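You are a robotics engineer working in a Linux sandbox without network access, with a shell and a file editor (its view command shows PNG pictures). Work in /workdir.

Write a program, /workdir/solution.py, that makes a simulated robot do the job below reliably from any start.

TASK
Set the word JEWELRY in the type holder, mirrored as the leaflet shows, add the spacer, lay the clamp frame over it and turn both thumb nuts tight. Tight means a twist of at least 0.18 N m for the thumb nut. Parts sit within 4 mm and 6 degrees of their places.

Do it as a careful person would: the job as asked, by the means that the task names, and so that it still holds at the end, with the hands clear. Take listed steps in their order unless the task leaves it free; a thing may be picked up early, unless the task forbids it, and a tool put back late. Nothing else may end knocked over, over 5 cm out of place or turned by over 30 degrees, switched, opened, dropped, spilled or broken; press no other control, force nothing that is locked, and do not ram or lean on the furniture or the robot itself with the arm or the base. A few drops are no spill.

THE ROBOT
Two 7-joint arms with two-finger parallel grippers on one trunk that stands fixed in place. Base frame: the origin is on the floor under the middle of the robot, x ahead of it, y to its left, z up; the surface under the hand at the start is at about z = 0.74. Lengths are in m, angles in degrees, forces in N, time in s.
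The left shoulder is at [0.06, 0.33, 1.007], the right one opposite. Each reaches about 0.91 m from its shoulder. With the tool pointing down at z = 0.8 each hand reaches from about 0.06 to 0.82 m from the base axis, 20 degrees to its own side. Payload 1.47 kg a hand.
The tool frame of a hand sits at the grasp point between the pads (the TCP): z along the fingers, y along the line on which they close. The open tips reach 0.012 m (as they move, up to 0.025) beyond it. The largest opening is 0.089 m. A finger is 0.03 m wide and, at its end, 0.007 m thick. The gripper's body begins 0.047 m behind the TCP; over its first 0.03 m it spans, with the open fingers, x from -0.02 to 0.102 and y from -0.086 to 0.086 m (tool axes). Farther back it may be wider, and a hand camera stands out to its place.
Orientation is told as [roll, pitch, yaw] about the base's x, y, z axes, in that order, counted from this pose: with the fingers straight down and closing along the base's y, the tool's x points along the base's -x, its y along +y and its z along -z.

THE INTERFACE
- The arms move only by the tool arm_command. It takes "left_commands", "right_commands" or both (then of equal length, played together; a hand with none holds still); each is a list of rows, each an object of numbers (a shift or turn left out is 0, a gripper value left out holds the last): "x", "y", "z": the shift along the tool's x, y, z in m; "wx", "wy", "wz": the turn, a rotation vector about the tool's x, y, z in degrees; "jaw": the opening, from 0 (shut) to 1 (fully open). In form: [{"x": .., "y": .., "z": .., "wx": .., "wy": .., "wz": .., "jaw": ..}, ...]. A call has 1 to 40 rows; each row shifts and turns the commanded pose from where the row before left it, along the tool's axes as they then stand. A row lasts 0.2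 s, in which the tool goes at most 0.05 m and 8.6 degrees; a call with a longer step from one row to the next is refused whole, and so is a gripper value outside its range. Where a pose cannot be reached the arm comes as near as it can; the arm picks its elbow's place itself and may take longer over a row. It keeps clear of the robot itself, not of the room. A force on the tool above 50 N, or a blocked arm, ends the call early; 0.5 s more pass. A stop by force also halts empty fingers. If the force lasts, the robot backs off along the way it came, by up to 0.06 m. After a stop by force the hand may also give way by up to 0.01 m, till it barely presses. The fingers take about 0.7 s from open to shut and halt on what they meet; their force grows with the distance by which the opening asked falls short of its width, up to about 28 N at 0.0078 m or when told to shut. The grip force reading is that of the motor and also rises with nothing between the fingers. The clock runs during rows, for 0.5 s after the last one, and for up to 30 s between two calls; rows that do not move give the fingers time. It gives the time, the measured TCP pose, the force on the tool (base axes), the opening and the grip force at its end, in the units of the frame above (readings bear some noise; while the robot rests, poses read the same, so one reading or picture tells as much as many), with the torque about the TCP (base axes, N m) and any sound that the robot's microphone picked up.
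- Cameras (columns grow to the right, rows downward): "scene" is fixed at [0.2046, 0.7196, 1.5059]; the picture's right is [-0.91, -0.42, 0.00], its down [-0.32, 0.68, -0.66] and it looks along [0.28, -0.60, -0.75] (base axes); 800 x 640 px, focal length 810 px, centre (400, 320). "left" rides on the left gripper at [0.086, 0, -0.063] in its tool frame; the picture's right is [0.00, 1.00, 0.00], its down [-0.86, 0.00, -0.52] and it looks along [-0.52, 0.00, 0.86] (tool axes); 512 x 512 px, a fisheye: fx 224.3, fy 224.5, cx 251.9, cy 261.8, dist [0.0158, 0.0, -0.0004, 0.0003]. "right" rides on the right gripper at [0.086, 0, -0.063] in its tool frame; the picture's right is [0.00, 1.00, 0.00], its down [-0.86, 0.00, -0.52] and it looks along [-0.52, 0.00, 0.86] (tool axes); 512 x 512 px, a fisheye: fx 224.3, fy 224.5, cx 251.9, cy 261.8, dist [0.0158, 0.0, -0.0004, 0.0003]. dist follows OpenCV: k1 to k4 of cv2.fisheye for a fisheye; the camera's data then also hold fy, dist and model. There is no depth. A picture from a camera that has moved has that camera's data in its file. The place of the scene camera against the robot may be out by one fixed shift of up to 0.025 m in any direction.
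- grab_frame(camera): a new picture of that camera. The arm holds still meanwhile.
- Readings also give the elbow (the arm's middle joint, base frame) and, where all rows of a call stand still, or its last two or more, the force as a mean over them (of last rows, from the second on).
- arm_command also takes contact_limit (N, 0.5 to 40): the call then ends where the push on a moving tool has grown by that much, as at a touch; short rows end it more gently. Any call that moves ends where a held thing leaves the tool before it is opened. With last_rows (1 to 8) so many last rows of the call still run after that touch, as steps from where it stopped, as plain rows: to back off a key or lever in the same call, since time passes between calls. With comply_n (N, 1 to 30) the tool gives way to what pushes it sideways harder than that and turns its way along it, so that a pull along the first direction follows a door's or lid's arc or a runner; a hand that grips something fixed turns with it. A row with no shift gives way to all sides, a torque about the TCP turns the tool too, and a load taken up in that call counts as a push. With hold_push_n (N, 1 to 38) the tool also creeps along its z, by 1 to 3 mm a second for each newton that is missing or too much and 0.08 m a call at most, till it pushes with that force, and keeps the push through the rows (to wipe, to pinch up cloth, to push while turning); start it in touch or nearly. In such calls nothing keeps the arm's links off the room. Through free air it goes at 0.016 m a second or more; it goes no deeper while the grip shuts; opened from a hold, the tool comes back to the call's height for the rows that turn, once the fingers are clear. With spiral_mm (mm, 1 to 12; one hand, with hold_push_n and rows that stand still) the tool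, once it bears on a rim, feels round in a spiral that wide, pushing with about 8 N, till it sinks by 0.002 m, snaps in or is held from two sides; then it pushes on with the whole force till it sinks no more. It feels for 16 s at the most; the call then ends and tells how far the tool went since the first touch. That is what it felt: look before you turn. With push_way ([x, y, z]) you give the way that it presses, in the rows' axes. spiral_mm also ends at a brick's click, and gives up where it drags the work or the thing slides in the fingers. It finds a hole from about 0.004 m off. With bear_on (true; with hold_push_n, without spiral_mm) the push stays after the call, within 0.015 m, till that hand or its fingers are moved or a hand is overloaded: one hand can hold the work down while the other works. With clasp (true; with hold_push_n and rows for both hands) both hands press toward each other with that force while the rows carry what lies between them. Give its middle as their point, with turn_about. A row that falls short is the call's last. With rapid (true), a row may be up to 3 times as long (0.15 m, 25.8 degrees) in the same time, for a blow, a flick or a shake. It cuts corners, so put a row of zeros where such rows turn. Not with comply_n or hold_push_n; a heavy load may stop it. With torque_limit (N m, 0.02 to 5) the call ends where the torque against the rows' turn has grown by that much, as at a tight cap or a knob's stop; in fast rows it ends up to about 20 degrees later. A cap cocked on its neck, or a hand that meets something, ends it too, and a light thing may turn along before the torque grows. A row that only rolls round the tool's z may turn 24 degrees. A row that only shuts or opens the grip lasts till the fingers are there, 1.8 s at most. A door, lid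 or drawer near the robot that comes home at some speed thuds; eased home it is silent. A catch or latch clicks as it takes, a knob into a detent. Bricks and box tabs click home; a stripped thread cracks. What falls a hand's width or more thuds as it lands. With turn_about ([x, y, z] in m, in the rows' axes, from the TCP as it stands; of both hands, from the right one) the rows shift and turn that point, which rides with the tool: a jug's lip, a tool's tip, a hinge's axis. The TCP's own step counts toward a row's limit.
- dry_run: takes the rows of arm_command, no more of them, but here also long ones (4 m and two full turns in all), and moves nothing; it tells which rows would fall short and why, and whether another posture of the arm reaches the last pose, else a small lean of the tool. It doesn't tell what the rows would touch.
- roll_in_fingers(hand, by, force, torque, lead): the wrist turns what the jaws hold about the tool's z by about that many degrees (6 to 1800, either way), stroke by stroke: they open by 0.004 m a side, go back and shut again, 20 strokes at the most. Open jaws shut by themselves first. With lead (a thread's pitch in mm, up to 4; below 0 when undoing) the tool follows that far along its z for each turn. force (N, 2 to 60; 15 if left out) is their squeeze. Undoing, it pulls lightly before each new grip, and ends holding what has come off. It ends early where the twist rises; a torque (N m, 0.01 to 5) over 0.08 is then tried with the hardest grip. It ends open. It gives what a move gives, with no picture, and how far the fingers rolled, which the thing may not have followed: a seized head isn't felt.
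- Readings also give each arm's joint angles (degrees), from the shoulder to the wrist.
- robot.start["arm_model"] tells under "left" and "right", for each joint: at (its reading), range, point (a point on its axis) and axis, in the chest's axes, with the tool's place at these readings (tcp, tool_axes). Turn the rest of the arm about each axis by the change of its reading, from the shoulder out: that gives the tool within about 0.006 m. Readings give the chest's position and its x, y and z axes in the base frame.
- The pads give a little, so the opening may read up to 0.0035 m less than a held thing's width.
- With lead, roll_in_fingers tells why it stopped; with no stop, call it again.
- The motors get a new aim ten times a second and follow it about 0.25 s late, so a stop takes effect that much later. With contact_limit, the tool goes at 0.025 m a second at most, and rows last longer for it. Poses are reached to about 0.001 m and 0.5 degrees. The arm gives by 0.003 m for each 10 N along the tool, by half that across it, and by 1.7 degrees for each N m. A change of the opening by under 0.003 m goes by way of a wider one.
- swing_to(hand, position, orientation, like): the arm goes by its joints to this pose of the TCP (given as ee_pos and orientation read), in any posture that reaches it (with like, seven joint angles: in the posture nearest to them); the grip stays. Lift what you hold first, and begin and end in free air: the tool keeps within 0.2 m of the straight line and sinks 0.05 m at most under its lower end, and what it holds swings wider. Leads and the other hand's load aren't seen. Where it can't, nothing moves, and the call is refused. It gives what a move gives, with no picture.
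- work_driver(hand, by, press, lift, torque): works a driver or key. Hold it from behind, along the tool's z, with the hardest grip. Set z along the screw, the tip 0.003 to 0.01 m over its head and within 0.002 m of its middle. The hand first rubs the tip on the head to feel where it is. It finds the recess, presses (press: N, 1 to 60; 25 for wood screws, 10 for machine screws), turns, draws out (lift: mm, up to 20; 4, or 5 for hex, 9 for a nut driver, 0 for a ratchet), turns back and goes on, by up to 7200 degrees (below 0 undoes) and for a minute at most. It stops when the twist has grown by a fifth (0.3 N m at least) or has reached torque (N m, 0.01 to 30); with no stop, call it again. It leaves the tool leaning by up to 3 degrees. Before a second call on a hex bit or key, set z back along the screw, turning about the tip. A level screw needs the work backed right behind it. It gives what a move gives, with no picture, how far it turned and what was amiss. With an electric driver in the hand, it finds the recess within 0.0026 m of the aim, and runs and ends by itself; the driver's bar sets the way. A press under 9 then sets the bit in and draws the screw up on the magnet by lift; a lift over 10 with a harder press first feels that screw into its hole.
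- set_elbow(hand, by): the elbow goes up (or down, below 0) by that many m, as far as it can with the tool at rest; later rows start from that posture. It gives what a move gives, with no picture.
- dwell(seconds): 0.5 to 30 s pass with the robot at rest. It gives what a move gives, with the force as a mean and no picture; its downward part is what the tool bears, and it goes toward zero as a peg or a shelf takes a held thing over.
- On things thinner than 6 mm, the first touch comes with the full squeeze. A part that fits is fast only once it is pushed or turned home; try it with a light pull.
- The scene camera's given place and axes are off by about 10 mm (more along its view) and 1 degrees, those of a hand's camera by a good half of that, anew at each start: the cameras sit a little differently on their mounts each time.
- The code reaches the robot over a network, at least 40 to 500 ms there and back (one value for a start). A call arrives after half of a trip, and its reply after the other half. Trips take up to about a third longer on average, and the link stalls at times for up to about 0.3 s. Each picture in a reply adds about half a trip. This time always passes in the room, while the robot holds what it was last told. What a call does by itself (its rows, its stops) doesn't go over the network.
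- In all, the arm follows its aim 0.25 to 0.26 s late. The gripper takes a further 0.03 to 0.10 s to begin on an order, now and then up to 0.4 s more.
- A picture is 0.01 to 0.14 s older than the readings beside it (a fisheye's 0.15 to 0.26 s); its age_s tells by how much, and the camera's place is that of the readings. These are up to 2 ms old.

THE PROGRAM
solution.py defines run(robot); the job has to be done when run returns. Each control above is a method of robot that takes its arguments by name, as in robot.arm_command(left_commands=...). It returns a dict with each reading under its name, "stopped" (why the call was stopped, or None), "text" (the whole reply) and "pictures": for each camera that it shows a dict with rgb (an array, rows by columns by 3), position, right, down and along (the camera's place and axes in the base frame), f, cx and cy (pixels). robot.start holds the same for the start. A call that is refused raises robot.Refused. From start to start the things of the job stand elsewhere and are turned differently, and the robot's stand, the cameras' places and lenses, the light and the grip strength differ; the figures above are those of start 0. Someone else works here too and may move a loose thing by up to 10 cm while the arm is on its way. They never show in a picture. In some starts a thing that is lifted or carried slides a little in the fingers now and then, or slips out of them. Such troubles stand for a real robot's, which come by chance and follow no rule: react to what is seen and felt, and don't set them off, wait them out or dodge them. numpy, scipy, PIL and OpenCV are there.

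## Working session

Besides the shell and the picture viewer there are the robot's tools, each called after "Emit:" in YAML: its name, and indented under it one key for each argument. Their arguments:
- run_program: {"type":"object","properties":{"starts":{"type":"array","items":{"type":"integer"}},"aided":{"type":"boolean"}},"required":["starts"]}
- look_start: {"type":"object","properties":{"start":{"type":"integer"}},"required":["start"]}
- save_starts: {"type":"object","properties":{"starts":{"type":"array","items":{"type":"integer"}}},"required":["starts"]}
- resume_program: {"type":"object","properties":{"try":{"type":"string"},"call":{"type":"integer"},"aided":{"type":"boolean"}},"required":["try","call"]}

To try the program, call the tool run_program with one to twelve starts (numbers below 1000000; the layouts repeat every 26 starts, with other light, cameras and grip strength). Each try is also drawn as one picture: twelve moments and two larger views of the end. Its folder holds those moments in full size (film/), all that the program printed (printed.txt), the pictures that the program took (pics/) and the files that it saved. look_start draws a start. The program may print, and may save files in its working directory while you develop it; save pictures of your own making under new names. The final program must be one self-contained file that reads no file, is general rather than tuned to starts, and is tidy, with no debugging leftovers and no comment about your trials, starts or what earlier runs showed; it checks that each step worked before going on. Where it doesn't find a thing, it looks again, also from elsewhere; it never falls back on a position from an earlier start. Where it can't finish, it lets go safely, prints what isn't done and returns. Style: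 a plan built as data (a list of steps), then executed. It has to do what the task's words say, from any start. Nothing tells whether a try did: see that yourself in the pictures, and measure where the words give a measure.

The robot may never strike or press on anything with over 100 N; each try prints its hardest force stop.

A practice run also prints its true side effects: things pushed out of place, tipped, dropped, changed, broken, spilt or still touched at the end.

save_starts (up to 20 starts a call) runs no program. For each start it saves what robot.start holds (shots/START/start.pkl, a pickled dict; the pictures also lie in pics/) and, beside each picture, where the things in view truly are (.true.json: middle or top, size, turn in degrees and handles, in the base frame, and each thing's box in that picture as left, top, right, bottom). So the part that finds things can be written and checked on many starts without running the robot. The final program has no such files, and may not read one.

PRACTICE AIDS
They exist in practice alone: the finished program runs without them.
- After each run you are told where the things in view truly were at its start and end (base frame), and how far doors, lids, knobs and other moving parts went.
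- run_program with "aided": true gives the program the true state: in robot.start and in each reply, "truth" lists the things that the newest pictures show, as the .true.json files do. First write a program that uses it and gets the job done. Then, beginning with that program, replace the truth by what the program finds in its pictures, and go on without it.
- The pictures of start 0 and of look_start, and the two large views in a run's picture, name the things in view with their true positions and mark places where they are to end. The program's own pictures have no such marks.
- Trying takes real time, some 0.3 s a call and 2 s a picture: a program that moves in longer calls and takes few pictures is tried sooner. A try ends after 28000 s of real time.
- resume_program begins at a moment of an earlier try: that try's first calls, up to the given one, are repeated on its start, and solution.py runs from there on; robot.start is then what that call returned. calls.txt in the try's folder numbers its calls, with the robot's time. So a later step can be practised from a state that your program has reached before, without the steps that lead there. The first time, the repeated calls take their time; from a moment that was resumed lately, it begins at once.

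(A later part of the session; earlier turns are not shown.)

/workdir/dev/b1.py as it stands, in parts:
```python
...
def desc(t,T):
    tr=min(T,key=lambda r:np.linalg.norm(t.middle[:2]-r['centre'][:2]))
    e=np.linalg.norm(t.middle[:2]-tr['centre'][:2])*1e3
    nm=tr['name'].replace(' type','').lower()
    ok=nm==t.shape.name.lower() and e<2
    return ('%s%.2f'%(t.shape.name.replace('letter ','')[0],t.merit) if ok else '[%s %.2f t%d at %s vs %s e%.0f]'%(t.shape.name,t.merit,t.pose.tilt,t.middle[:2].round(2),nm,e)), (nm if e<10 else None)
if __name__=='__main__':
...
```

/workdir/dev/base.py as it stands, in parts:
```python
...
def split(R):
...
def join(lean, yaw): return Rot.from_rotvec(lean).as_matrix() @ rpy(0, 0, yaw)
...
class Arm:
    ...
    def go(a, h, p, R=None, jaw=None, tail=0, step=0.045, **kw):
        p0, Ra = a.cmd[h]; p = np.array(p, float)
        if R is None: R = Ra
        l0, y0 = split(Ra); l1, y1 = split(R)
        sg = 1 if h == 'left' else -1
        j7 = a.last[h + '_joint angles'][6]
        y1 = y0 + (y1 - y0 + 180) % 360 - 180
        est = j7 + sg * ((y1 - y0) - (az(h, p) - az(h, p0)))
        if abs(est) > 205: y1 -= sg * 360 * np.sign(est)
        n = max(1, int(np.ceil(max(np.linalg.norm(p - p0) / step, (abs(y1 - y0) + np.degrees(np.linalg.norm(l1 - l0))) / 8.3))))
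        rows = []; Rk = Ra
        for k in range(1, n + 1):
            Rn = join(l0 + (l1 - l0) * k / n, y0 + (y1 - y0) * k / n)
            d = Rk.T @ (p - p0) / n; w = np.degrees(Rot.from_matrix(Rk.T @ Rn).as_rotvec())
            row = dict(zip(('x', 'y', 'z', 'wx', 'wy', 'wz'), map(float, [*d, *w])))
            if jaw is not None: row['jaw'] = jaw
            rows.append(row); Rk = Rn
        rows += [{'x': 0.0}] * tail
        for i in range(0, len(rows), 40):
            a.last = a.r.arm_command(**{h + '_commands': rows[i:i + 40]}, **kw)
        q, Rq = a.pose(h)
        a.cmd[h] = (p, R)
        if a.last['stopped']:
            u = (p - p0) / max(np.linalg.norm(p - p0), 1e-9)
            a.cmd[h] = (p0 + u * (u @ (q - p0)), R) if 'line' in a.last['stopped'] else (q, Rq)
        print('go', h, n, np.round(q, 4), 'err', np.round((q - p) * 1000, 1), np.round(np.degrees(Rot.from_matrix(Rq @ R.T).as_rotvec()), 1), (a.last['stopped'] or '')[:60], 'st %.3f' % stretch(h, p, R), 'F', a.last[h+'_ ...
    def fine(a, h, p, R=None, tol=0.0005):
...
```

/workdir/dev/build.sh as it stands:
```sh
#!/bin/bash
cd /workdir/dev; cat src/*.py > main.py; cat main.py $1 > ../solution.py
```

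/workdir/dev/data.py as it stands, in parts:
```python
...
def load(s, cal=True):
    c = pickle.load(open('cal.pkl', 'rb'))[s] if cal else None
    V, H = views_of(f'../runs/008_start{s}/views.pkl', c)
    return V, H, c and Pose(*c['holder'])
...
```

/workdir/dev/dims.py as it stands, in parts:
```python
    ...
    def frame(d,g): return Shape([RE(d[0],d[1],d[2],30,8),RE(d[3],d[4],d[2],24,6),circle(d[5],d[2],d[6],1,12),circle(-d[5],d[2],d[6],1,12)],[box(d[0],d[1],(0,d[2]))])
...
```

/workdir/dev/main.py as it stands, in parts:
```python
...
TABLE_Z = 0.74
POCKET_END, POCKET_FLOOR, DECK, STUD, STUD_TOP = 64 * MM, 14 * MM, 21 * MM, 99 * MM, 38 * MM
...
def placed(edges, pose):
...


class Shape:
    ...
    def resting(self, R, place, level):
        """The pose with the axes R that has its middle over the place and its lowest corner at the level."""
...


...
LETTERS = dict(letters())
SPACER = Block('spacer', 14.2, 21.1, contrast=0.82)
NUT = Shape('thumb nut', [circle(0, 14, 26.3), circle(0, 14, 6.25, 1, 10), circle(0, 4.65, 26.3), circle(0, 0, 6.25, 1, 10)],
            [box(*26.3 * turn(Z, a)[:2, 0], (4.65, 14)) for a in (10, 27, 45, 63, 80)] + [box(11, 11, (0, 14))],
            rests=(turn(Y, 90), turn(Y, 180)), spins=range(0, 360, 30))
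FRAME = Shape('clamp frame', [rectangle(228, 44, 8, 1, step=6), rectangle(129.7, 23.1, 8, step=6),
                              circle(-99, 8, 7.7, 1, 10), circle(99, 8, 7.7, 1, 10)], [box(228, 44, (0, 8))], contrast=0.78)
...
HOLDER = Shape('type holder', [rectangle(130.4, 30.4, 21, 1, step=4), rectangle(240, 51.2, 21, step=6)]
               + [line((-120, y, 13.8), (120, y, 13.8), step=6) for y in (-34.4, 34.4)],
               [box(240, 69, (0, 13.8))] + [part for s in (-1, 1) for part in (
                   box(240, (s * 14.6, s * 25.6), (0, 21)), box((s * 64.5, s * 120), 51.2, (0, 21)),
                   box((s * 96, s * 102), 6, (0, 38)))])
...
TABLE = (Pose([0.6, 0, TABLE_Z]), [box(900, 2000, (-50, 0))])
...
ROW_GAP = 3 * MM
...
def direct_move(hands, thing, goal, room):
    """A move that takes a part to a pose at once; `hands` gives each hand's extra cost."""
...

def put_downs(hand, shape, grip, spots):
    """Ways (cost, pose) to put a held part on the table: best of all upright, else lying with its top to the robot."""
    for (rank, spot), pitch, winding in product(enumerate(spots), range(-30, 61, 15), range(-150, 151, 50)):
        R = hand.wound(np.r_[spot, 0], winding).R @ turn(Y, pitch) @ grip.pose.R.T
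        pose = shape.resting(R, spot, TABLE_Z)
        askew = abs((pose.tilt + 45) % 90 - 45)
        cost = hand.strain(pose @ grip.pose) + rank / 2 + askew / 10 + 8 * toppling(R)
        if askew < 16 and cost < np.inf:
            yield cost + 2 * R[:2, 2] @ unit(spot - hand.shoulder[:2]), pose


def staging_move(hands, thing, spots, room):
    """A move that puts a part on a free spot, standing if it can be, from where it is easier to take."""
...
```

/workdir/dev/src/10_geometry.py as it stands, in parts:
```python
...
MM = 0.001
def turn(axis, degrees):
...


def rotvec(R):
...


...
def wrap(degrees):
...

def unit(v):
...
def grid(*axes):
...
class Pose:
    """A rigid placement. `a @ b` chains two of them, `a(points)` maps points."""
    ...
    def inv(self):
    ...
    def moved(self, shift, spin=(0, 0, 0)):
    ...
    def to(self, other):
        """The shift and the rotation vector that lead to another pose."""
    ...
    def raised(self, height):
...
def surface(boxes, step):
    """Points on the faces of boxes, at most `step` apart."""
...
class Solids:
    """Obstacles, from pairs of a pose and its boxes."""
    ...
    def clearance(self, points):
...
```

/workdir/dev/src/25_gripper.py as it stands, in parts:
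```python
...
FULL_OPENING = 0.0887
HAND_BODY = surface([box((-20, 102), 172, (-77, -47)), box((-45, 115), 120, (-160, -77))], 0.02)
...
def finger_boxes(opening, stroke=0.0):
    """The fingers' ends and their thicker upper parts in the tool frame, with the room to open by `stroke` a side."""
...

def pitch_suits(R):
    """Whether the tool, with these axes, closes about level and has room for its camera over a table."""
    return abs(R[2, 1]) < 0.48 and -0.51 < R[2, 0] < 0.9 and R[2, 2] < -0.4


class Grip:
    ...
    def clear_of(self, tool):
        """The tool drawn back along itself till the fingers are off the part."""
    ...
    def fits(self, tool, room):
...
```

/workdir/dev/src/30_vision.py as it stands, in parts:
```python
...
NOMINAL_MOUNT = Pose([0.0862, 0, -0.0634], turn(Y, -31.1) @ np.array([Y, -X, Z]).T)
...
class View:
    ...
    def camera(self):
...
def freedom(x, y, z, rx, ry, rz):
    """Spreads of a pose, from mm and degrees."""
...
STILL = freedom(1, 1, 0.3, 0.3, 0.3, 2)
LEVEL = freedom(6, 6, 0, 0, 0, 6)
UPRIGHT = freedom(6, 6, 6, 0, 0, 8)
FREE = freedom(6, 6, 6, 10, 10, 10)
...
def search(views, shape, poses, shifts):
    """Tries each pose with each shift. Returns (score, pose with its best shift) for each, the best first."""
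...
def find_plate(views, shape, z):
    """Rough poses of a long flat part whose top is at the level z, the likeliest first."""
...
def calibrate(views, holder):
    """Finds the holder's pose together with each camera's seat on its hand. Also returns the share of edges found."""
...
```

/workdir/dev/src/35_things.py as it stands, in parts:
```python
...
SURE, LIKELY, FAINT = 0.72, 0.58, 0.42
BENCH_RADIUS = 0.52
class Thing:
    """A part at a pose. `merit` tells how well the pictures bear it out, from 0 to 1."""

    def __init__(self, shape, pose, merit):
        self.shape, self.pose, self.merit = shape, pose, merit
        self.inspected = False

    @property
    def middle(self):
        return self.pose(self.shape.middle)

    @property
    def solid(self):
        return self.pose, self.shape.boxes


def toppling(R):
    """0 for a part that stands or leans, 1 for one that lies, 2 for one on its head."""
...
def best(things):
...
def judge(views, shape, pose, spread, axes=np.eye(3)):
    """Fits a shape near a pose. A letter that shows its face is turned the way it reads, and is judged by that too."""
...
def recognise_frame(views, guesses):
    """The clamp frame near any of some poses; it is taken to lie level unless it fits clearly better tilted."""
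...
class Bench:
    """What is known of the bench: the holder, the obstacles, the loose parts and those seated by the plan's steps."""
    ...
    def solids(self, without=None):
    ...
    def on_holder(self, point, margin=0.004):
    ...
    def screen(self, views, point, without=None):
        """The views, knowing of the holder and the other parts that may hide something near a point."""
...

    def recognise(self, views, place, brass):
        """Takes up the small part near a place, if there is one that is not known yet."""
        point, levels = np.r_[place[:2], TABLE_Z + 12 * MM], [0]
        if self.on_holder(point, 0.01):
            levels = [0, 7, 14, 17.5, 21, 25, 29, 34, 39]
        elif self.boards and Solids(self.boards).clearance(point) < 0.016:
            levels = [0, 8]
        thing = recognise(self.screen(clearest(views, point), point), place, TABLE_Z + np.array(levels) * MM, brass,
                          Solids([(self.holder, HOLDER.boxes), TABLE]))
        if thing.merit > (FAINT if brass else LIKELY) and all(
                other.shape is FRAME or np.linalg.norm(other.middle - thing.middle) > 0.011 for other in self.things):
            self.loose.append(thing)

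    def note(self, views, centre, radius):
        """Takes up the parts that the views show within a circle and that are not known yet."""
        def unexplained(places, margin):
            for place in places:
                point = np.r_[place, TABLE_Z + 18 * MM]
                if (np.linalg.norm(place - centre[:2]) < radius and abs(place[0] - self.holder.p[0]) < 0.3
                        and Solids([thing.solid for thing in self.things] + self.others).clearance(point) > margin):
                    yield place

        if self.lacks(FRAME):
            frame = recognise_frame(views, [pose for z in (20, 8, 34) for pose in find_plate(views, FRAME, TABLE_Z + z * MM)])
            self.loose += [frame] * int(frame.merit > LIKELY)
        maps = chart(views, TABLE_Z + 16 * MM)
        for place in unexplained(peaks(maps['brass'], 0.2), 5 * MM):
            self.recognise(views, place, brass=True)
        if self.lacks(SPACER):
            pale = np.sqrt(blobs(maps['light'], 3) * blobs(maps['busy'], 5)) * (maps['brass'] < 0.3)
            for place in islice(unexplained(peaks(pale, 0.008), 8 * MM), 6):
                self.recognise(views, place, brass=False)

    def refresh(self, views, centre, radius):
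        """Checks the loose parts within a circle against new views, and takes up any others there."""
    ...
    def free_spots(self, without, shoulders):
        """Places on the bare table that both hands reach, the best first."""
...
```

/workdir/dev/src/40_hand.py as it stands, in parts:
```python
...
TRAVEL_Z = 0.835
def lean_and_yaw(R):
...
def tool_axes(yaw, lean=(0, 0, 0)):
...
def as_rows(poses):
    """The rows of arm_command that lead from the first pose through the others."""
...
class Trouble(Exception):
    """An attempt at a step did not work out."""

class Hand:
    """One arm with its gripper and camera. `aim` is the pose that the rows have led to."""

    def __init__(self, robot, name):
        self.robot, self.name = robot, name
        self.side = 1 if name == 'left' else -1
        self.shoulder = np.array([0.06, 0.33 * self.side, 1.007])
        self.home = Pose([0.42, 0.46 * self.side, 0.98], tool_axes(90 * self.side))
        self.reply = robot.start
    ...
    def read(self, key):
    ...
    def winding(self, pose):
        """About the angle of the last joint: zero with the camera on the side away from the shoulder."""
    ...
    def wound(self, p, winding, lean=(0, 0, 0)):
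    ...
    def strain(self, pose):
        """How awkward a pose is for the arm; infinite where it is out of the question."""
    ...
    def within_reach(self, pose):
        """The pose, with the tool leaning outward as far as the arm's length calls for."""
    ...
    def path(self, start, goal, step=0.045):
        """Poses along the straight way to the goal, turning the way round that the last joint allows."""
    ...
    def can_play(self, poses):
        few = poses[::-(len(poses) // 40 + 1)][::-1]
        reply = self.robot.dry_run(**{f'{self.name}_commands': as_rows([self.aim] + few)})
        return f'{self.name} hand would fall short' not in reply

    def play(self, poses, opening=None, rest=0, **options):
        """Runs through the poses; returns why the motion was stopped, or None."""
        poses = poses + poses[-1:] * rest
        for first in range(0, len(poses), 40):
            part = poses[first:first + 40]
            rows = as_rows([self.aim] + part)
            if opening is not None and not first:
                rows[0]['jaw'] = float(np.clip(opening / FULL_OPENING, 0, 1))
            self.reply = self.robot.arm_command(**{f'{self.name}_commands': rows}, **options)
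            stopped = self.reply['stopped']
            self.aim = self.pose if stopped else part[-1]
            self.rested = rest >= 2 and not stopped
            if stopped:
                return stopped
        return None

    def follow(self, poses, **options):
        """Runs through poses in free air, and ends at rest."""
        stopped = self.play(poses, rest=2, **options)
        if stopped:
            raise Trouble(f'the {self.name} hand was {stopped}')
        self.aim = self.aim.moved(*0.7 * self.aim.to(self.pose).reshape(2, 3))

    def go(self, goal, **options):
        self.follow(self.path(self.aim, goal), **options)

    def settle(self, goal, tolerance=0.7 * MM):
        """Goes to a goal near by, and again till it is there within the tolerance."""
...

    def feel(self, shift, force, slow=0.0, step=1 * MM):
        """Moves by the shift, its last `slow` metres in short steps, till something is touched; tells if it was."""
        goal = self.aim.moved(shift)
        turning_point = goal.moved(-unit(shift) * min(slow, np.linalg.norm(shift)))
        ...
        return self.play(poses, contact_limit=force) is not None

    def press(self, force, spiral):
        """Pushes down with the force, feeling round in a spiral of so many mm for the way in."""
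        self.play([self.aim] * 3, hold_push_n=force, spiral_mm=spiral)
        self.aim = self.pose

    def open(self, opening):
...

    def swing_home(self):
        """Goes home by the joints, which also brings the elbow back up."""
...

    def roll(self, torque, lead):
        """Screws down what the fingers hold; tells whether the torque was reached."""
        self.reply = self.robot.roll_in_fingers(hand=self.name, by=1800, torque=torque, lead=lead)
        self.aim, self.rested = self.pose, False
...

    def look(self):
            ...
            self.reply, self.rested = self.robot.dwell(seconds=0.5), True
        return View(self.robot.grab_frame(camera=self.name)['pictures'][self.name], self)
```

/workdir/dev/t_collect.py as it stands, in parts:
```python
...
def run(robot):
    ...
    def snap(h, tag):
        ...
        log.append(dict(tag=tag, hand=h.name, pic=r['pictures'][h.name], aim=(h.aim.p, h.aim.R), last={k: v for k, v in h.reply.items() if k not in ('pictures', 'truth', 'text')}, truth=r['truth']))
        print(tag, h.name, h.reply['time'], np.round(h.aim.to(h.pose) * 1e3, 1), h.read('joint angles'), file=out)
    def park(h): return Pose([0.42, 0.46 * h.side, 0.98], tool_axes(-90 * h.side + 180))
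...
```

```bash
cd /workdir/dev; cat > src/50_work.py <<'E'
# ---------------------------------------------------------------- the work

SURVEY = [(0.40, 0.36), (0.56, 0.36), (0.72, 0.34), (0.72, 0.11), (0.56, 0.11), (0.40, 0.11)]
ROUND_THE_HOLDER = [(0.02, 0.02, 10), (0, 0.04, 90), (-0.07, 0.03, 180), (-0.02, -0.02, 270)]
CLOSE_LOOK = [(-0.02, -0.045, TRAVEL_Z), (-0.02, 0.045, TRAVEL_Z)]
WIDE_LOOK = [(-0.04, -0.07, 0.88), (0.07, -0.07, 0.88), (0.07, 0.07, 0.88), (-0.04, 0.07, 0.88)]
CAMERA_NEAR_SIDE = -160
NUT_TORQUE, THREAD_PITCH = 0.25, 1.0


class Worker:
    """Carries out the plan's steps. One hand works at a time; `load` is the part in it, at `hold` in the tool frame."""

    def __init__(self, robot):
        self.hands = [Hand(robot, name) for name in ('left', 'right')]
        self.hand = self.bench = self.load = self.hold = self.grip = None

    # ------------------------------------------------------------ getting about

    def use(self, hand):
        """Makes a hand the working one, with its elbow up, after the other has gone home."""
        if self.hand and (self.hand is not hand or abs(hand.read('joint angles')[2]) > 35):
            self.travel(self.hand.home, FULL_OPENING)
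            if abs(self.hand.read('joint angles')[2]) > 15:
                self.hand.swing_home()
        self.hand = hand

    def hand_costs(self):
        return {hand: 0.5 * (hand is not self.hand) for hand in self.hands}

    def room(self, without=None):
        return Solids([TABLE] + (self.bench.solids(without) if self.bench else []))

    def is_clear(self, poses):
        points = [HAND_BODY, OPEN_FINGERS] + ([self.hold(self.load.shape.points[::4])] if self.load else [])
        points, room = np.vstack(points), self.room()
        return all(room.near(pose.p, 0.24).clearance(pose(points)) > 6 * MM for pose in poses)

    def travel(self, goal, opening=None):
        """Goes up, across and down to a goal, higher or nearer to the robot where something is in the way."""
        hand, step = self.hand, 0.025 if self.load else 0.045
        for rise, back in ((0, 0), (0.04, 0), (0.04, 0.06), (0.1, 0.12)):
            up, over = (pose.raised(max(TRAVEL_Z + rise - pose.p[2], 0)) for pose in (hand.aim, goal))
            corners = [up, up.moved(-back * X), over.moved(-back * X), over] if back else [up, over]
            across = [pose for a, b in zip(corners, corners[1:]) for pose in hand.path(a, b, step)]
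            poses = hand.path(hand.aim, up, step) + across + hand.path(over, goal, step / 2)
            if self.is_clear(across) and hand.can_play(poses):
                return hand.follow(poses, opening=opening, open_at=len(hand.path(hand.aim, up, step)))
        raise Trouble(f'the {hand.name} hand finds no way')

    def view_from(self, pose):
        pose = self.hand.within_reach(pose)
        for _ in range(8):
            if not self.is_clear([pose]):
                pose = pose.moved([-0.015, 0, 0.005])
        self.travel(pose, FULL_OPENING)
        return self.hand.look()

    # ------------------------------------------------------------ finding things

    def survey(self, offset):
        views = []
        for hand in sorted(self.hands, key=lambda hand: hand is not self.hand):
            self.use(hand)
            views += [self.view_from(hand.wound(np.array([x, y * hand.side, 0.90]) + offset, CAMERA_NEAR_SIDE))
                      for x, y in SURVEY]
        return views

    def get_bearings(self):
        """Looks over the bench, and calibrates both cameras on the holder."""
        for hand in self.hands:
            hand.swing_home()
        for offset in ([0, 0, 0], [-0.04, -0.05, 0.03]):
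            views = self.survey(np.array(offset))
            for rough in find_plate(views, HOLDER, TABLE_Z + DECK)[:2]:
                close = []
                for hand in sorted(self.hands, key=lambda hand: hand is not self.hand):
                    self.use(hand)
                    hand.mount = NOMINAL_MOUNT
                    close += [self.view_from(Pose(rough.p + [x, y * hand.side, 0.092], tool_axes(yaw * hand.side)))
                              for x, y, yaw in ROUND_THE_HOLDER]
                near = [view for view in views if np.linalg.norm((view.camera.p - rough.p)[:2]) < 0.25]
                holder, share = calibrate(close + near, rough)
                if share > 0.5:
                    self.bench = Bench(views + close, holder)
                    return
        raise Trouble('the holder is not to be found')

    def look_at(self, place, stations):
        """Views of a place from stations given as (outward, sideways, height), by the hand that is best placed."""
        self.use(min(self.hands, key=lambda hand: np.linalg.norm(place - hand.shoulder) - 0.05 * (hand is self.hand)))
        outward = unit((place - self.hand.shoulder) * [1, 1, 0])
        spots = [place * [1, 1, 0] + out * outward + aside * np.cross(Z, outward) + z * Z for out, aside, z in stations]
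        return [self.view_from(self.hand.wound(spot, CAMERA_NEAR_SIDE)) for spot in spots]

    def inspect(self, thing):
        """Tells anew, from near by, what lies at a part's place and round it. Looks wider if it is gone."""
        bench, place = self.bench, thing.middle
        try:
            views = self.look_at(place, CLOSE_LOOK)
        finally:
            bench.loose.remove(thing)
        known = list(bench.loose)
        if thing.shape is FRAME:
            bench.add(recognise_frame(views, [thing.pose]), LIKELY)
        else:
            bench.recognise(views, place, brass=thing.shape is not SPACER)
        found = [other for other in bench.loose if other not in known and other.merit > LIKELY]
        bench.refresh(views, place, 0.05)
        if not found:
            bench.refresh(self.look_at(place, WIDE_LOOK), place, 0.14)
        for other in found:
            other.inspected = True
        return best(found)

    def find(self, shape):
        """A loose part of the shape, or a toppled letter that may be it, as it has just been seen."""
        def may_be(thing):
            hidden = shape.face is not None and thing.shape and thing.shape.face is not None and toppling(thing.pose.R)
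            return thing.shape is shape or (hidden and abs(thing.shape.width - shape.width) < 1.6 * MM)

        offsets = iter(([0, 0, 0], [0.05, -0.09, -0.02]))
        for _ in range(12):
            candidates = [thing for thing in self.bench.loose if may_be(thing)]
            candidates = candidates or [thing for thing in self.bench.loose if thing.merit < SURE and not thing.inspected]
            if candidates:
                thing = self.inspect(max(candidates, key=lambda thing: thing.merit + (thing.shape is shape)
                                         + self.bench.on_holder(thing.middle) - toppling(thing.pose.R) / 2))
                if may_be(thing):
                    return thing
            elif (offset := next(offsets, None)) is not None:
                self.bench.refresh(self.survey(np.array(offset)), self.bench.holder.p, BENCH_RADIUS)
            else:
                break
        raise Missing(f'no {shape.name} is to be found')

    # ------------------------------------------------------------ taking up and putting down

    @property
    def load_pose(self):
        return self.hand.pose @ self.hold

    def tool_for(self, pose):
        return pose @ self.hold.inv()

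    def pick(self, thing, move):
        self.use(move.hand)
        hand, grip = move.hand, move.grip
        self.travel(grip.clear_of(thing.pose @ grip.pose), grip.opening)
        seen = judge(self.bench.screen([hand.look()], thing.middle, thing), thing.shape, thing.pose, RESTING)
        if seen.merit < FAINT or np.linalg.norm(seen.middle - thing.middle) > 4 * MM:
            raise Trouble(f'the {thing.shape.name} is no longer where it was')
        thing.pose = seen.pose
        tool = thing.pose @ grip.pose
        hand.settle(grip.clear_of(tool))
        if hand.feel(tool.p - hand.aim.p, 4, step=3 * MM):
            hand.go(grip.clear_of(tool))
            raise Trouble(f'the fingers met something at the {thing.shape.name}')
        hand.open(0)
        if abs(hand.opening - grip.width) > 3 * MM:
            hand.open(grip.opening)
            hand.go(grip.clear_of(tool))
            raise Trouble(f'the fingers missed the {thing.shape.name}')
        self.bench.loose.remove(thing)
        self.load, self.grip = thing, grip
        self.hold = Pose(grip.pose.inv().p + (hand.pose.inv()(thing.pose.p) - grip.pose.inv().p) * [1, 0, 1], grip.pose.R.T)
        hand.go(hand.aim.raised(0.02), step=5 * MM)

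    def check_hold(self):
        """Looks how the part sits in the fingers; it can only have slid and turned between the pads."""
        hand, shape, pose = self.hand, self.load.shape, self.load_pose
        if hand.opening < self.grip.width - 8 * MM:
            raise Trouble(f'the {shape.name} has slipped out of the fingers')
        views, axes = [hand.look()], hand.pose.R
        kept = judge(views, shape, pose, IN_FINGERS, axes)
        turned = [pose.moved(0, np.radians(a) * axes[:, 1]) for a in range(-24, 25, 4)]
        slides = grid(range(-8, 9), [0], range(-3, 12)) * MM @ axes.T
        slid = best(judge(views, shape, guess, IN_FINGERS, axes) for _, guess in search(views, shape, turned, slides)[:3])
        seen = slid if slid.merit > kept.merit + 0.06 else kept
        change = pose.to(seen.pose)
        if np.linalg.norm(seen.middle - pose(shape.middle)) > 1.2 * MM or np.degrees(np.linalg.norm(change[3:])) > 2.5:
            self.hold = hand.pose.inv() @ seen.pose

    def present(self, goal, height):
        """Brings the part to a height over a pose, and checks its hold and the fingers' room there."""
        self.travel(self.tool_for(goal.raised(height)))
        self.check_hold()
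        tool = self.tool_for(goal)
        if self.hand.strain(tool) == np.inf or self.room().clearance(tool(self.grip.fingers)) < -4 * MM:
            raise Trouble(f'the {self.load.shape.name} has slid too far in the fingers')

    def lower(self, goal, force=3):
        """Lets the part down till it bears; returns how far it then is above the goal."""
        self.hand.feel(-Z * (self.load_pose.p[2] - goal.p[2] + 2.5 * MM), force)
        return self.load_pose.p[2] - goal.p[2]

    def release(self):
        """Lets go and draws back. The part counts as loose till it has been seen in its place."""
        thing, hand = self.load, self.hand
        thing.pose, thing.inspected, self.load = self.load_pose, False, None
        self.bench.loose.append(thing)
        hand.open(self.grip.opening)
        hand.go(self.grip.clear_of(hand.aim), step=0.01)
        return thing

    def put_down(self, goal):
        self.present(goal, 0.015)
        R, shape = goal.R, self.load.shape
        self.hand.go(self.tool_for(goal.raised(5 * MM)))
        self.lower(goal)
        self.release()

    def spots(self, thing):
        spots = self.bench.free_spots(thing, [hand.shoulder for hand in self.hands])
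        return [spot for spot in spots if thing is None or np.linalg.norm(spot - thing.middle[:2]) < np.inf][:9:4]

    def restage(self, thing):
        """Moves a part to a free spot; if the fingers have no room at it, first a neighbour that the job needs."""
        neighbours = sorted((other for other in self.bench.loose if other.shape in [step.shape for step in PLAN]
                             and other.shape is not FRAME and np.linalg.norm(other.middle - thing.middle) < 0.06),
                            key=lambda other: np.linalg.norm(other.middle - thing.middle))
        for other in [thing] + neighbours:
            move = staging_move(self.hand_costs(), other, self.spots(other), self.room(other))
            if move:
                self.pick(other, move)
                return self.put_down(move.goal)
        raise Trouble(f'no hand can take the {thing.shape.name}')

    def recover(self):
        """Leaves the hand empty and clear after a mishap: a part still held goes onto a free spot."""
        hand = self.hand
        if self.load and hand.opening > self.grip.width - 8 * MM:
            self.grip = copy(self.grip)
            self.grip.pose = self.hold.inv()
            ways, room = sorted(put_downs(hand, self.load.shape, self.grip, self.spots(None)), key=lambda way: way[0]), self.room()
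            goal = next((pose for _, pose in ways if self.grip.fits(self.tool_for(pose), room)), None)
            if goal:
                self.travel(self.tool_for(goal.raised(0.012)))
            self.hand.feel(-Z * (self.load_pose.p[2] - TABLE_Z + 0.005), 3)
            self.release()
        elif self.load:
            self.load.pose = self.load.shape.resting(turn(Z, self.load_pose.yaw), self.load_pose.p, TABLE_Z)
            self.bench.loose.append(self.load)
            self.load.inspected, self.load = False, None

    # ------------------------------------------------------------ seating the parts

    def sink(self, goal, force, slack):
        """Lets the part down into its place, feeling round for the way in if it is held up."""
        if self.lower(goal) > slack:
            self.hand.press(force, spiral=3)
            if self.load_pose.p[2] - goal.p[2] > slack:
                raise Trouble(f'the {self.load.shape.name} does not go in')

    def push_home(self):
        """Slides the held block along the row till it bears on its neighbour or on the pocket's end."""
        self.hand.feel(self.bench.holder.R[:, 0] * (ROW_GAP + 3 * MM), 3.5, step=0.6 * MM)

    def set_letter(self, goal):
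        beside = goal.moved(-ROW_GAP * self.bench.holder.R[:, 0])
        self.present(beside, 0.031)
        self.hand.settle(self.tool_for(beside.raised(0.010)))
        self.sink(beside, 5, 2.5 * MM)
        self.hand.go(self.hand.aim.raised(0.5 * MM))
        self.push_home()

    def set_spacer(self, goal):
        beside = goal.moved(-ROW_GAP * self.bench.holder.R[:, 0])
        self.present(beside, 0.031)
        self.hand.settle(self.tool_for(beside.raised(0.010)))
        self.push_home()
        self.sink(goal, 8, 2.5 * MM)

    def lay_frame(self, goal):
        self.present(goal, 0.022)
        self.hand.settle(self.tool_for(goal.raised(0.020)), 0.4 * MM)
        self.sink(goal, 5, 6 * MM)

    def screw_on(self, goal):
        self.present(goal, 0.016)
        self.hand.settle(self.tool_for(goal.raised(0.011)))
        self.lower(goal)
        self.hand.press(5, spiral=3)
        if not any(self.hand.roll(NUT_TORQUE, THREAD_PITCH) for _ in range(5)):
            raise Trouble('the thumb nut does not come tight')

    def review(self, step, thing):
        """Looks at the holder. The new part is seated if it and those before it are seen in their places."""
        bench, hand = self.bench, self.hand
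        bench.loose.remove(thing)
        thing.pose = bench.holder @ Pose(step.place)
        bench.seated[step] = thing
        over = bench.holder(np.multiply(step.place, [0.6, 0, 0])) - 0.055 * hand.aim.R[:, 0]
        view = self.view_from(Pose([*over[:2], TRAVEL_Z], tool_axes(lean_and_yaw(hand.aim.R)[0 + 1])))

    def perform(self, step):
        if self.bench is None:
            self.get_bearings()
        thing = self.find(step.shape)
        goal = self.bench.holder @ Pose(step.place)
        move = direct_move(self.hand_costs(), thing, goal.raised(step.drop), self.room(thing))
        if move is None or thing.shape is not step.shape:
            return self.restage(thing)
        self.pick(thing, move)
        step.action(self, move.goal.raised(-step.drop))
        self.review(step, self.release())


E
cat > src/60_plan.py <<'E'
# ---------------------------------------------------------------- the plan

Step = namedtuple('Step', 'text shape place action drop', defaults=[0.0])
WORD = 'JEWELRY'


def row_steps():
    """The type reads from right to left: the first letter goes to the pocket's right end, the spacer to its left."""
    end = POCKET_END
    for number, shape in enumerate([LETTERS[letter] for letter in WORD] + [SPACER], 1):
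        yield Step(f'set the {shape.name} at place {number}', shape, (end - shape.width / 2, 0, POCKET_FLOOR),
                   Worker.set_spacer if shape is SPACER else Worker.set_letter)
        end -= shape.width


PLAN = [
    *row_steps(),
    Step('lay the clamp frame over the type', FRAME, (0, 0, 21.6 * MM), Worker.lay_frame, 4 * MM),
    Step('tighten the right thumb nut', NUT, (STUD, 0, 30 * MM), Worker.screw_on),
    Step('tighten the left thumb nut', NUT, (-STUD, 0, 30 * MM), Worker.screw_on),
]
SPARE_ATTEMPTS = 20


def run(robot):
    worker = Worker(robot)

    def left_to_do():
        return [step for step in PLAN if not worker.bench or step not in worker.bench.seated]

    for _ in range(len(PLAN) + SPARE_ATTEMPTS):
        if not left_to_do():
            break
        step = left_to_do()[0]
        try:
            worker.perform(step)
        except Missing as trouble:
            print(f'Cannot {step.text}: {trouble}.')
            break
        except (Trouble, robot.Refused) as trouble:
            print(f'While trying to {step.text}: {trouble}.')
            worker.recover()
    worker.use(None)
    for step in left_to_do():
        print(f'Not done: {step.text}.')
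E
python3 - <<'E'
s=open('src/40_hand.py').read()
s=s.replace('''class Hand:''','''class Missing(Trouble):
    """Something that the job needs is nowhere to be seen."""


class Hand:''')
s=s.replace('''    @property
    def at_home(self):
        return np.linalg.norm(self.aim.p - self.home.p) < 0.02

''','')
a=s.index('    def play('); b=s.index('    def follow(')
s=s[:a]+'''    def play(self, poses, opening=None, open_at=0, rest=0, **options):
        """Runs through the poses; returns why the motion was stopped, or None."""
        poses = poses + poses[-1:] * rest
        rows = as_rows([self.aim] + poses)
        if opening is not None:
            rows[open_at]['jaw'] = float(np.clip(opening / FULL_OPENING, 0, 1))
        for first in range(0, len(rows), 40):
            self.reply = self.robot.arm_command(**{f'{self.name}_commands': rows[first:first + 40]}, **options)
            stopped = self.reply['stopped']
            self.aim = self.pose if stopped else poses[first:first + 40][-1]
            self.rested = rest >= 2 and not stopped
            if stopped:
                return stopped
        return None

'''+s[b:]
s=s.replace('''            raise Trouble(f'the {self.name} hand was {stopped}')''','''            raise Trouble(stopped)''')
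s=s.replace('''    def go(self, goal, **options):
        self.follow(self.path(self.aim, goal), **options)''','''    def go(self, goal, step=0.01):
        self.follow(self.path(self.aim, goal, step))''')
a=s.index('    def feel('); b=s.index('    def press(')
s=s[:a]+'''    def feel(self, shift, force, step=1 * MM):
        """Moves slowly by the shift till something is touched; tells whether it was."""
        stopped = self.play(self.path(self.aim, self.aim.moved(shift), step), contact_limit=force)
        if stopped and 'left the tool' in stopped:
            raise Trouble(stopped)
        return bool(stopped)

'''+s[b:]
open('src/40_hand.py','w').write(s)
s=open('src/25_gripper.py').read()
s=s.replace('''def pitch_suits(R):''','''OPEN_FINGERS = np.vstack([surface(finger_boxes(opening), 0.015) for opening in (0.02, FULL_OPENING)])


def pitch_suits(R):''')
open('src/25_gripper.py','w').write(s)
s=open('src/30_vision.py').read()
s=s.replace("LEVEL = freedom(6, 6, 0, 0, 0, 6)\n","RESTING = freedom(2, 2, 0, 0, 0, 3)\nIN_FINGERS = freedom(2, 0.5, 2, 0, 3, 0)\nLEVEL = freedom(6, 6, 0, 0, 0, 6)\n")
open('src/30_vision.py','w').write(s)
s=open('src/35_things.py').read()
s=s.replace('''        if thing.merit > (FAINT if brass else LIKELY) and all(
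                other.shape is FRAME or np.linalg.norm(other.middle - thing.middle) > 0.011 for other in self.things):
            self.loose.append(thing)
''','''        self.add(thing, FAINT if brass else LIKELY)
''')
s=s.replace('''    def recognise(self, views, place, brass):''','''    def add(self, thing, least):
        """Takes up a part that was seen with at least some merit, unless it is one already known."""
        if thing.merit > least and all(np.linalg.norm(other.middle - thing.middle) > 0.011
                                       for other in self.things if (other.shape is FRAME) == (thing.shape is FRAME)):
            self.loose.append(thing)

    def recognise(self, views, place, brass):''')
s=s.replace('''            frame = recognise_frame(views, [pose for z in (20, 8, 34) for pose in find_plate(views, FRAME, TABLE_Z + z * MM)])
            self.loose += [frame] * int(frame.merit > LIKELY)
''','''            guesses = [pose for z in (20, 8, 34) for pose in find_plate(views, FRAME, TABLE_Z + z * MM)]
            self.add(recognise_frame(views, guesses), LIKELY)
''')
open('src/35_things.py','w').write(s)
E
cat > t_log.py <<'E'


# ---- development logging
import pickle, time, traceback, sys
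_out = None; _views = []; _state = {}
np.set_printoptions(precision=1, suppress=True, linewidth=200)
def _say(*a):
    print('%6.1f' % _state.get('t', 0), *a, file=_out)
def _P(p): return (p.p, p.R)
def _d(t): return '%s m%.2f at %s y%.0f t%.0f' % (t.shape.name, t.merit, (t.middle * 1e3).round(1), t.pose.yaw, t.pose.tilt) if t and t.shape else 'none'
def _wrap(cls, name, before=None, after=None):
    f = getattr(cls, name)
    def g(*a, **k):
        if before: before(*a, **k)
        _state.setdefault('stack', []).append(name)
        try: r = f(*a, **k)
        finally: _state['stack'].pop()
        if after: after(r, *a, **k)
        return r
    setattr(cls, name, g)
class _Robot:
    def __init__(s, r): s.r, s.start, s.Refused, s.n = r, r.start, r.Refused, 0
    def __getattr__(s, name):
        def f(**k):
            r = getattr(s.r, name)(**k)
            if name == 'dry_run':
                if 'fall short' in r: _say('   DRY', r[:300].replace('\n', ' '))
                return r
            s.n += 1; _state['t'] = r.get('time', _state.get('t', 0)); _state['n'] = s.n
            if name == 'grab_frame': _state['pic'] = {a: b for a, b in r['pictures'][k['camera']].items() if a != 'rgb'}; _state['truth'] = r.get('truth')
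            if name == 'roll_in_fingers' or 'spiral_mm' in k: _say('   ', name, r['stopped'], [l for l in r['text'].split('\n') if not l.startswith(('left', 'right', 'chest', 'time'))])
            return r
        return f
def _look(v, h):
    w = _state['w']
    _views.append(dict(hand=h.name, pic=_state['pic'], truth=_state['truth'], tag=list(_state['stack']), step=_state.get('step'), t=_state['t'], last={k: v for k, v in h.reply.items() if k not in ('pictures', 'truth', 'text')},
        mount=_P(h.mount), holder=w.bench and _P(w.bench.holder), load=w.load and (w.load.shape.name, _P(w.hold)),
        loose=w.bench and [(t.shape.name, _P(t.pose), t.merit) for t in w.bench.loose], seated=w.bench and [(t.shape.name, _P(t.pose)) for t in w.bench.seated.values()]))
def _truth(t):
    T = [r for r in _state.get('truth') or [] if r['name'].replace(' type', '').lower() == t.shape.name.lower()]
    if not T: return ''
    r = min(T, key=lambda r: np.linalg.norm(t.middle - r['centre']))
    c = t.pose(t.shape.middle)
    return '| true off %s dy%.0f t%d' % (((r['centre'] - c) * 1e3).round(1), wrap(r['yaw'] - t.pose.yaw), r['tilt'])
def _hand(h): return 'F%s J%s' % (h.read('contact_force'), h.read('joint angles').round().astype(int))
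def _perform(w, s): _state['step'] = s.text; _say('STEP', s.text, 'call', _state.get('n'))
def _held(w): return Thing(w.load.shape, w.load_pose, 0)
def _in_holder(w): 
    p = w.bench.holder.inv() @ w.load_pose
    return '%s r%s' % ((p.p * 1e3).round(1), np.degrees(rotvec(turn(Z, -180 * round(p.yaw / 180)) @ p.R)))
_wrap(Hand, 'look', after=_look)
_wrap(Worker, '__init__', after=lambda r, w, *a: _state.update(w=w))
_wrap(Worker, 'perform', _perform)
_wrap(Worker, 'survey', lambda w, o: _say(' survey', o))
_wrap(Worker, 'get_bearings', after=lambda r, w: _say(' holder', (w.bench.holder.p * 1e3).round(1), round(w.bench.holder.yaw, 2), '; '.join('%s %.2f t%d' % (t.shape.name, t.merit, t.pose.tilt) for t in w.bench.loose)))
_wrap(Worker, 'look_at', lambda w, p, s: s is WIDE_LOOK and _say(' WIDE LOOK'))
_wrap(Worker, 'inspect', after=lambda r, w, t: _say(' inspect', t.shape.name, '->', _d(r), _truth(r) if r.shape else '', 'view', len(_views) - 1))
_wrap(Worker, 'restage', lambda w, t: _say(' RESTAGE', _d(t)))
_wrap(Worker, 'pick', lambda w, t, m: _say(' pick', m.hand.name, 'w%.1f gap%.1f' % (m.grip.width * 1e3, m.grip.gap * 1e3), 'grip', (m.grip.pose.p * 1e3).round(1), 'wind %d -> %d' % (m.hand.winding(t.pose @ m.grip.pose), m.hand.winding(m.goal @ m.grip.pose)), 'pitch %d -> %d' % tuple(np.degrees(np.arcsin((p @ m.grip.pose).R[2, 0])) for p in (t.pose, m.goal))),
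      lambda r, w, t, m: _say('  picked', _d(t), 'width %.1f' % (m.hand.opening * 1e3), 'hold err', ((w.hold.p - m.grip.pose.inv().p) * 1e3).round(1), _hand(m.hand)))
_wrap(Worker, 'check_hold', lambda w: _state.update(hold=w.hold), lambda r, w: _say('  hold', 'kept' if w.hold is _state['hold'] else 'CHANGED %s' % (_state['hold'].to(w.hold) * ([1e3] * 3 + [57.3] * 3)), _truth(_held(w)), 'view', len(_views) - 1))
_wrap(Hand, 'settle', after=lambda r, h, g, *a: _say('  settled', g.to(h.pose) * ([1e3] * 3 + [57.3] * 3)))
_wrap(Hand, 'feel', after=lambda r, h, *a, **k: _state['w'].load and _say('  felt', r, _in_holder(_state['w']), _hand(h)))
_wrap(Hand, 'press', after=lambda r, h, *a, **k: _say('  pressed', _in_holder(_state['w']), _hand(h)))
_wrap(Hand, 'roll', after=lambda r, h, *a, **k: _say('  rolled', r, _in_holder(_state['w']), 'w%.1f' % (h.opening * 1e3), _hand(h)))
_wrap(Hand, 'swing_home', lambda h: _say(' swing', h.name, _hand(h)))
_wrap(Worker, 'put_down'); _wrap(Worker, 'present')
_wrap(Worker, 'review', after=lambda r, w, s, t: _say(' review', s in w.bench.seated, _truth(t), 'view', len(_views) - 1))
def _trouble(w): _say(' TROUBLE', sys.exc_info()[1], 'call', _state.get('n'), 'at', w.hand and (w.hand.pose.p * 1e3).round(), 'width', w.hand and w.hand.opening, w.hand and _hand(w.hand))
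_wrap(Worker, 'recover', _trouble)
_run = run
def run(robot):
    global _out
    _out = open('log.txt', 'w', buffering=1); t0 = time.process_time()
    try: _run(_Robot(robot))
    except Exception: _say(traceback.format_exc()); print('CRASH', traceback.format_exc()[-300:])
    finally:
        _say('END cpu %.0f views %d' % (time.process_time() - t0, len(_views))); pickle.dump(_views, open('views.pkl', 'wb'))
E
./build.sh t_log.py; python3 -c "
import sys; sys.path.insert(0,'..'); import solution; print([s.place for s in solution.PLAN])"
```

```text
[(0.058050000000000004, 0, 0.014), (0.04465, 0, 0.014), (0.025549999999999996, 0, 0.014), (0.006449999999999996, 0, 0.014), (-0.007850000000000005, 0, 0.014), (-0.023100000000000006, 0, 0.014), (-0.040400000000000005, 0, 0.014), (-0.05640000000000001, 0, 0.014), (0, 0, 0.0216), (0.099, 0, 0.03), (-0.099, 0, 0.03)]
```

Emit:
run_program:
  starts: [0,5]
  aided: true

```text
start 0: the program ran to its end; ended at 1094 s after 535 calls; force stops 0; side effects: none; picture: runs/009_start0/film.png
truly, at the start (base frame, m): letter j type middle [0.715, 0.272, 0.752], turned -86.0 degrees; letter e type middle [0.44, 0.207, 0.752], turned -118.0 degrees; letter w type middle [0.36, 0.416, 0.753], turned -141.0 degrees; letter e type middle [0.661, 0.434, 0.753], turned 93.0 degrees; letter l type middle [0.369, 0.334, 0.752], turned 8.0 degrees; letter r type middle [0.691, 0.222, 0.752], turned 71.0 degrees; letter y type middle [0.719, 0.151, 0.752], turned -161.0 degrees; spacer middle [0.448, 0.147, 0.75], turned 161.0 degrees; clamp frame middle [0.613, -0.147, 0.756], turned 13.0 degrees; thumb nut middle [0.639, 0.114, 0.747], turned -150.0 degrees; thumb nut middle [0.402, -0.039, 0.747], turned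 -87.0 degrees; letter f type middle [0.504, 0.28, 0.76], turned -88.0 degrees; type holder middle [0.534, 0.1, 0.759], turned -90.0 degrees; type board middle [0.564, 0.33, 0.744], turned -90.0 degrees; frame rest middle [0.613, -0.147, 0.746], turned -77.0 degrees; letter p type middle [0.624, 0.33, 0.76], turned -89.0 degrees
truly, at the end (base frame, m): letter j type middle [0.532, 0.041, 0.766], turned -91.0 degrees; letter e type middle [0.531, 0.055, 0.766], turned -91.0 degrees; letter w type middle [0.532, 0.074, 0.766], turned -91.0 degrees; letter e type middle [0.532, 0.093, 0.766], turned -91.0 degrees; letter l type middle [0.533, 0.107, 0.766], turned -91.0 degrees; letter r type middle [0.533, 0.122, 0.766], turned -91.0 degrees; letter y type middle [0.533, 0.139, 0.766], turned -91.0 degrees; spacer middle [0.533, 0.156, 0.764], turned 89.0 degrees; clamp frame middle [0.532, 0.099, 0.766], turned 89.0 degrees; thumb nut middle [0.534, 0.199, 0.777], turned 17.0 degrees; thumb nut middle [0.53, 0.001, 0.777], turned -88.0 degrees; ring box middle [0.509, -0.5, 0.757], turned -84.0 degrees; ring pad middle [0.504, -0.415, 0.749], turned -95.0 degrees; ring box middle [0.514, -0.33, 0.757], turned -104.0 degrees; letter f type middle [0.504, 0.28, 0.76], turned -88.0 degrees; type board middle [0.564, 0.33, 0.744], turned -90.0 degrees
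While trying to set the letter W at place 3: the letter W is no longer where it was.
While trying to set the letter E at place 4: stopped in row 11 (left hand): the held thing left the tool; the commanded pose is now the measured one.
While trying to set the letter E at place 4: stopped in row 16 (left hand): the held thing left the tool; the commanded pose is now the measured one.
While trying to set the letter E at place 4: the letter E does not go in.
While trying to set the letter R at place 6: stopped in row 10 (left hand): the held thing left the tool; the commanded pose is now the measured one.

start 5: the program ran to its end; ended at 1086 s after 435 calls; force stops 0; side effects: none; picture: runs/009_start5/film.png
truly, at the start (base frame, m): letter j type middle [0.533, 0.214, 0.76], turned 81.0 degrees; letter e type middle [0.55, 0.281, 0.76], turned 100.0 degrees; letter w type middle [0.449, 0.111, 0.752], turned -69.0 degrees; letter e type middle [0.68, 0.054, 0.752], turned 144.0 degrees; letter l type middle [0.495, -0.046, 0.752], turned 143.0 degrees; letter r type middle [0.365, 0.195, 0.752], turned -94.0 degrees; letter y type middle [0.627, 0.363, 0.752], turned 128.0 degrees; spacer middle [0.403, 0.013, 0.75], turned 10.0 degrees; clamp frame middle [0.572, -0.21, 0.756], turned -25.0 degrees; thumb nut middle [0.458, -0.342, 0.747], turned -71.0 degrees; thumb nut middle [0.694, -0.049, 0.747], turned -164.0 degrees; letter f type middle [0.531, 0.178, 0.76], turned -92.0 degrees; type board middle [0.594, 0.224, 0.744], turned -94.0 degrees; letter p type middle [0.654, 0.22, 0.76], turned -93.0 degrees; frame rest middle [0.572, -0.21, 0.746], turned -115.0 degrees; type holder middle [0.584, 0.0, 0.759], turned -90.0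 degrees
truly, at the end (base frame, m): letter j type middle [0.582, -0.058, 0.766], turned -91.0 degrees; letter e type middle [0.583, -0.045, 0.766], turned -91.0 degrees; letter w type middle [0.583, -0.026, 0.766], turned -91.0 degrees; letter e type middle [0.583, -0.007, 0.766], turned -91.0 degrees; letter l type middle [0.583, 0.007, 0.766], turned -91.0 degrees; letter r type middle [0.583, 0.022, 0.766], turned -91.0 degrees; letter y type middle [0.583, 0.039, 0.766], turned -91.0 degrees; spacer middle [0.584, 0.055, 0.764], turned 89.0 degrees; clamp frame middle [0.583, 0.0, 0.766], turned 89.0 degrees; thumb nut middle [0.581, -0.099, 0.777], turned 44.0 degrees; ring box middle [0.564, -0.43, 0.757], turned -104.0 degrees; ring pad middle [0.554, -0.515, 0.749], turned -95.0 degrees; ring box middle [0.559, -0.6, 0.757], turned -84.0 degrees; earring box middle [0.681, -0.425, 0.765], turned 97.0 degrees; earring pad middle [0.669, -0.51, 0.748], turned -86.0 degrees; earring box middle [0.674, -0.595, 0.754], turned -95.0 degrees
While trying to set the letter W at place 3: stopped in row 7 (left hand): the held thing left the tool; the commanded pose is now the measured one.
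While trying to set the letter R at place 6: the letter R is no longer where it was.
```

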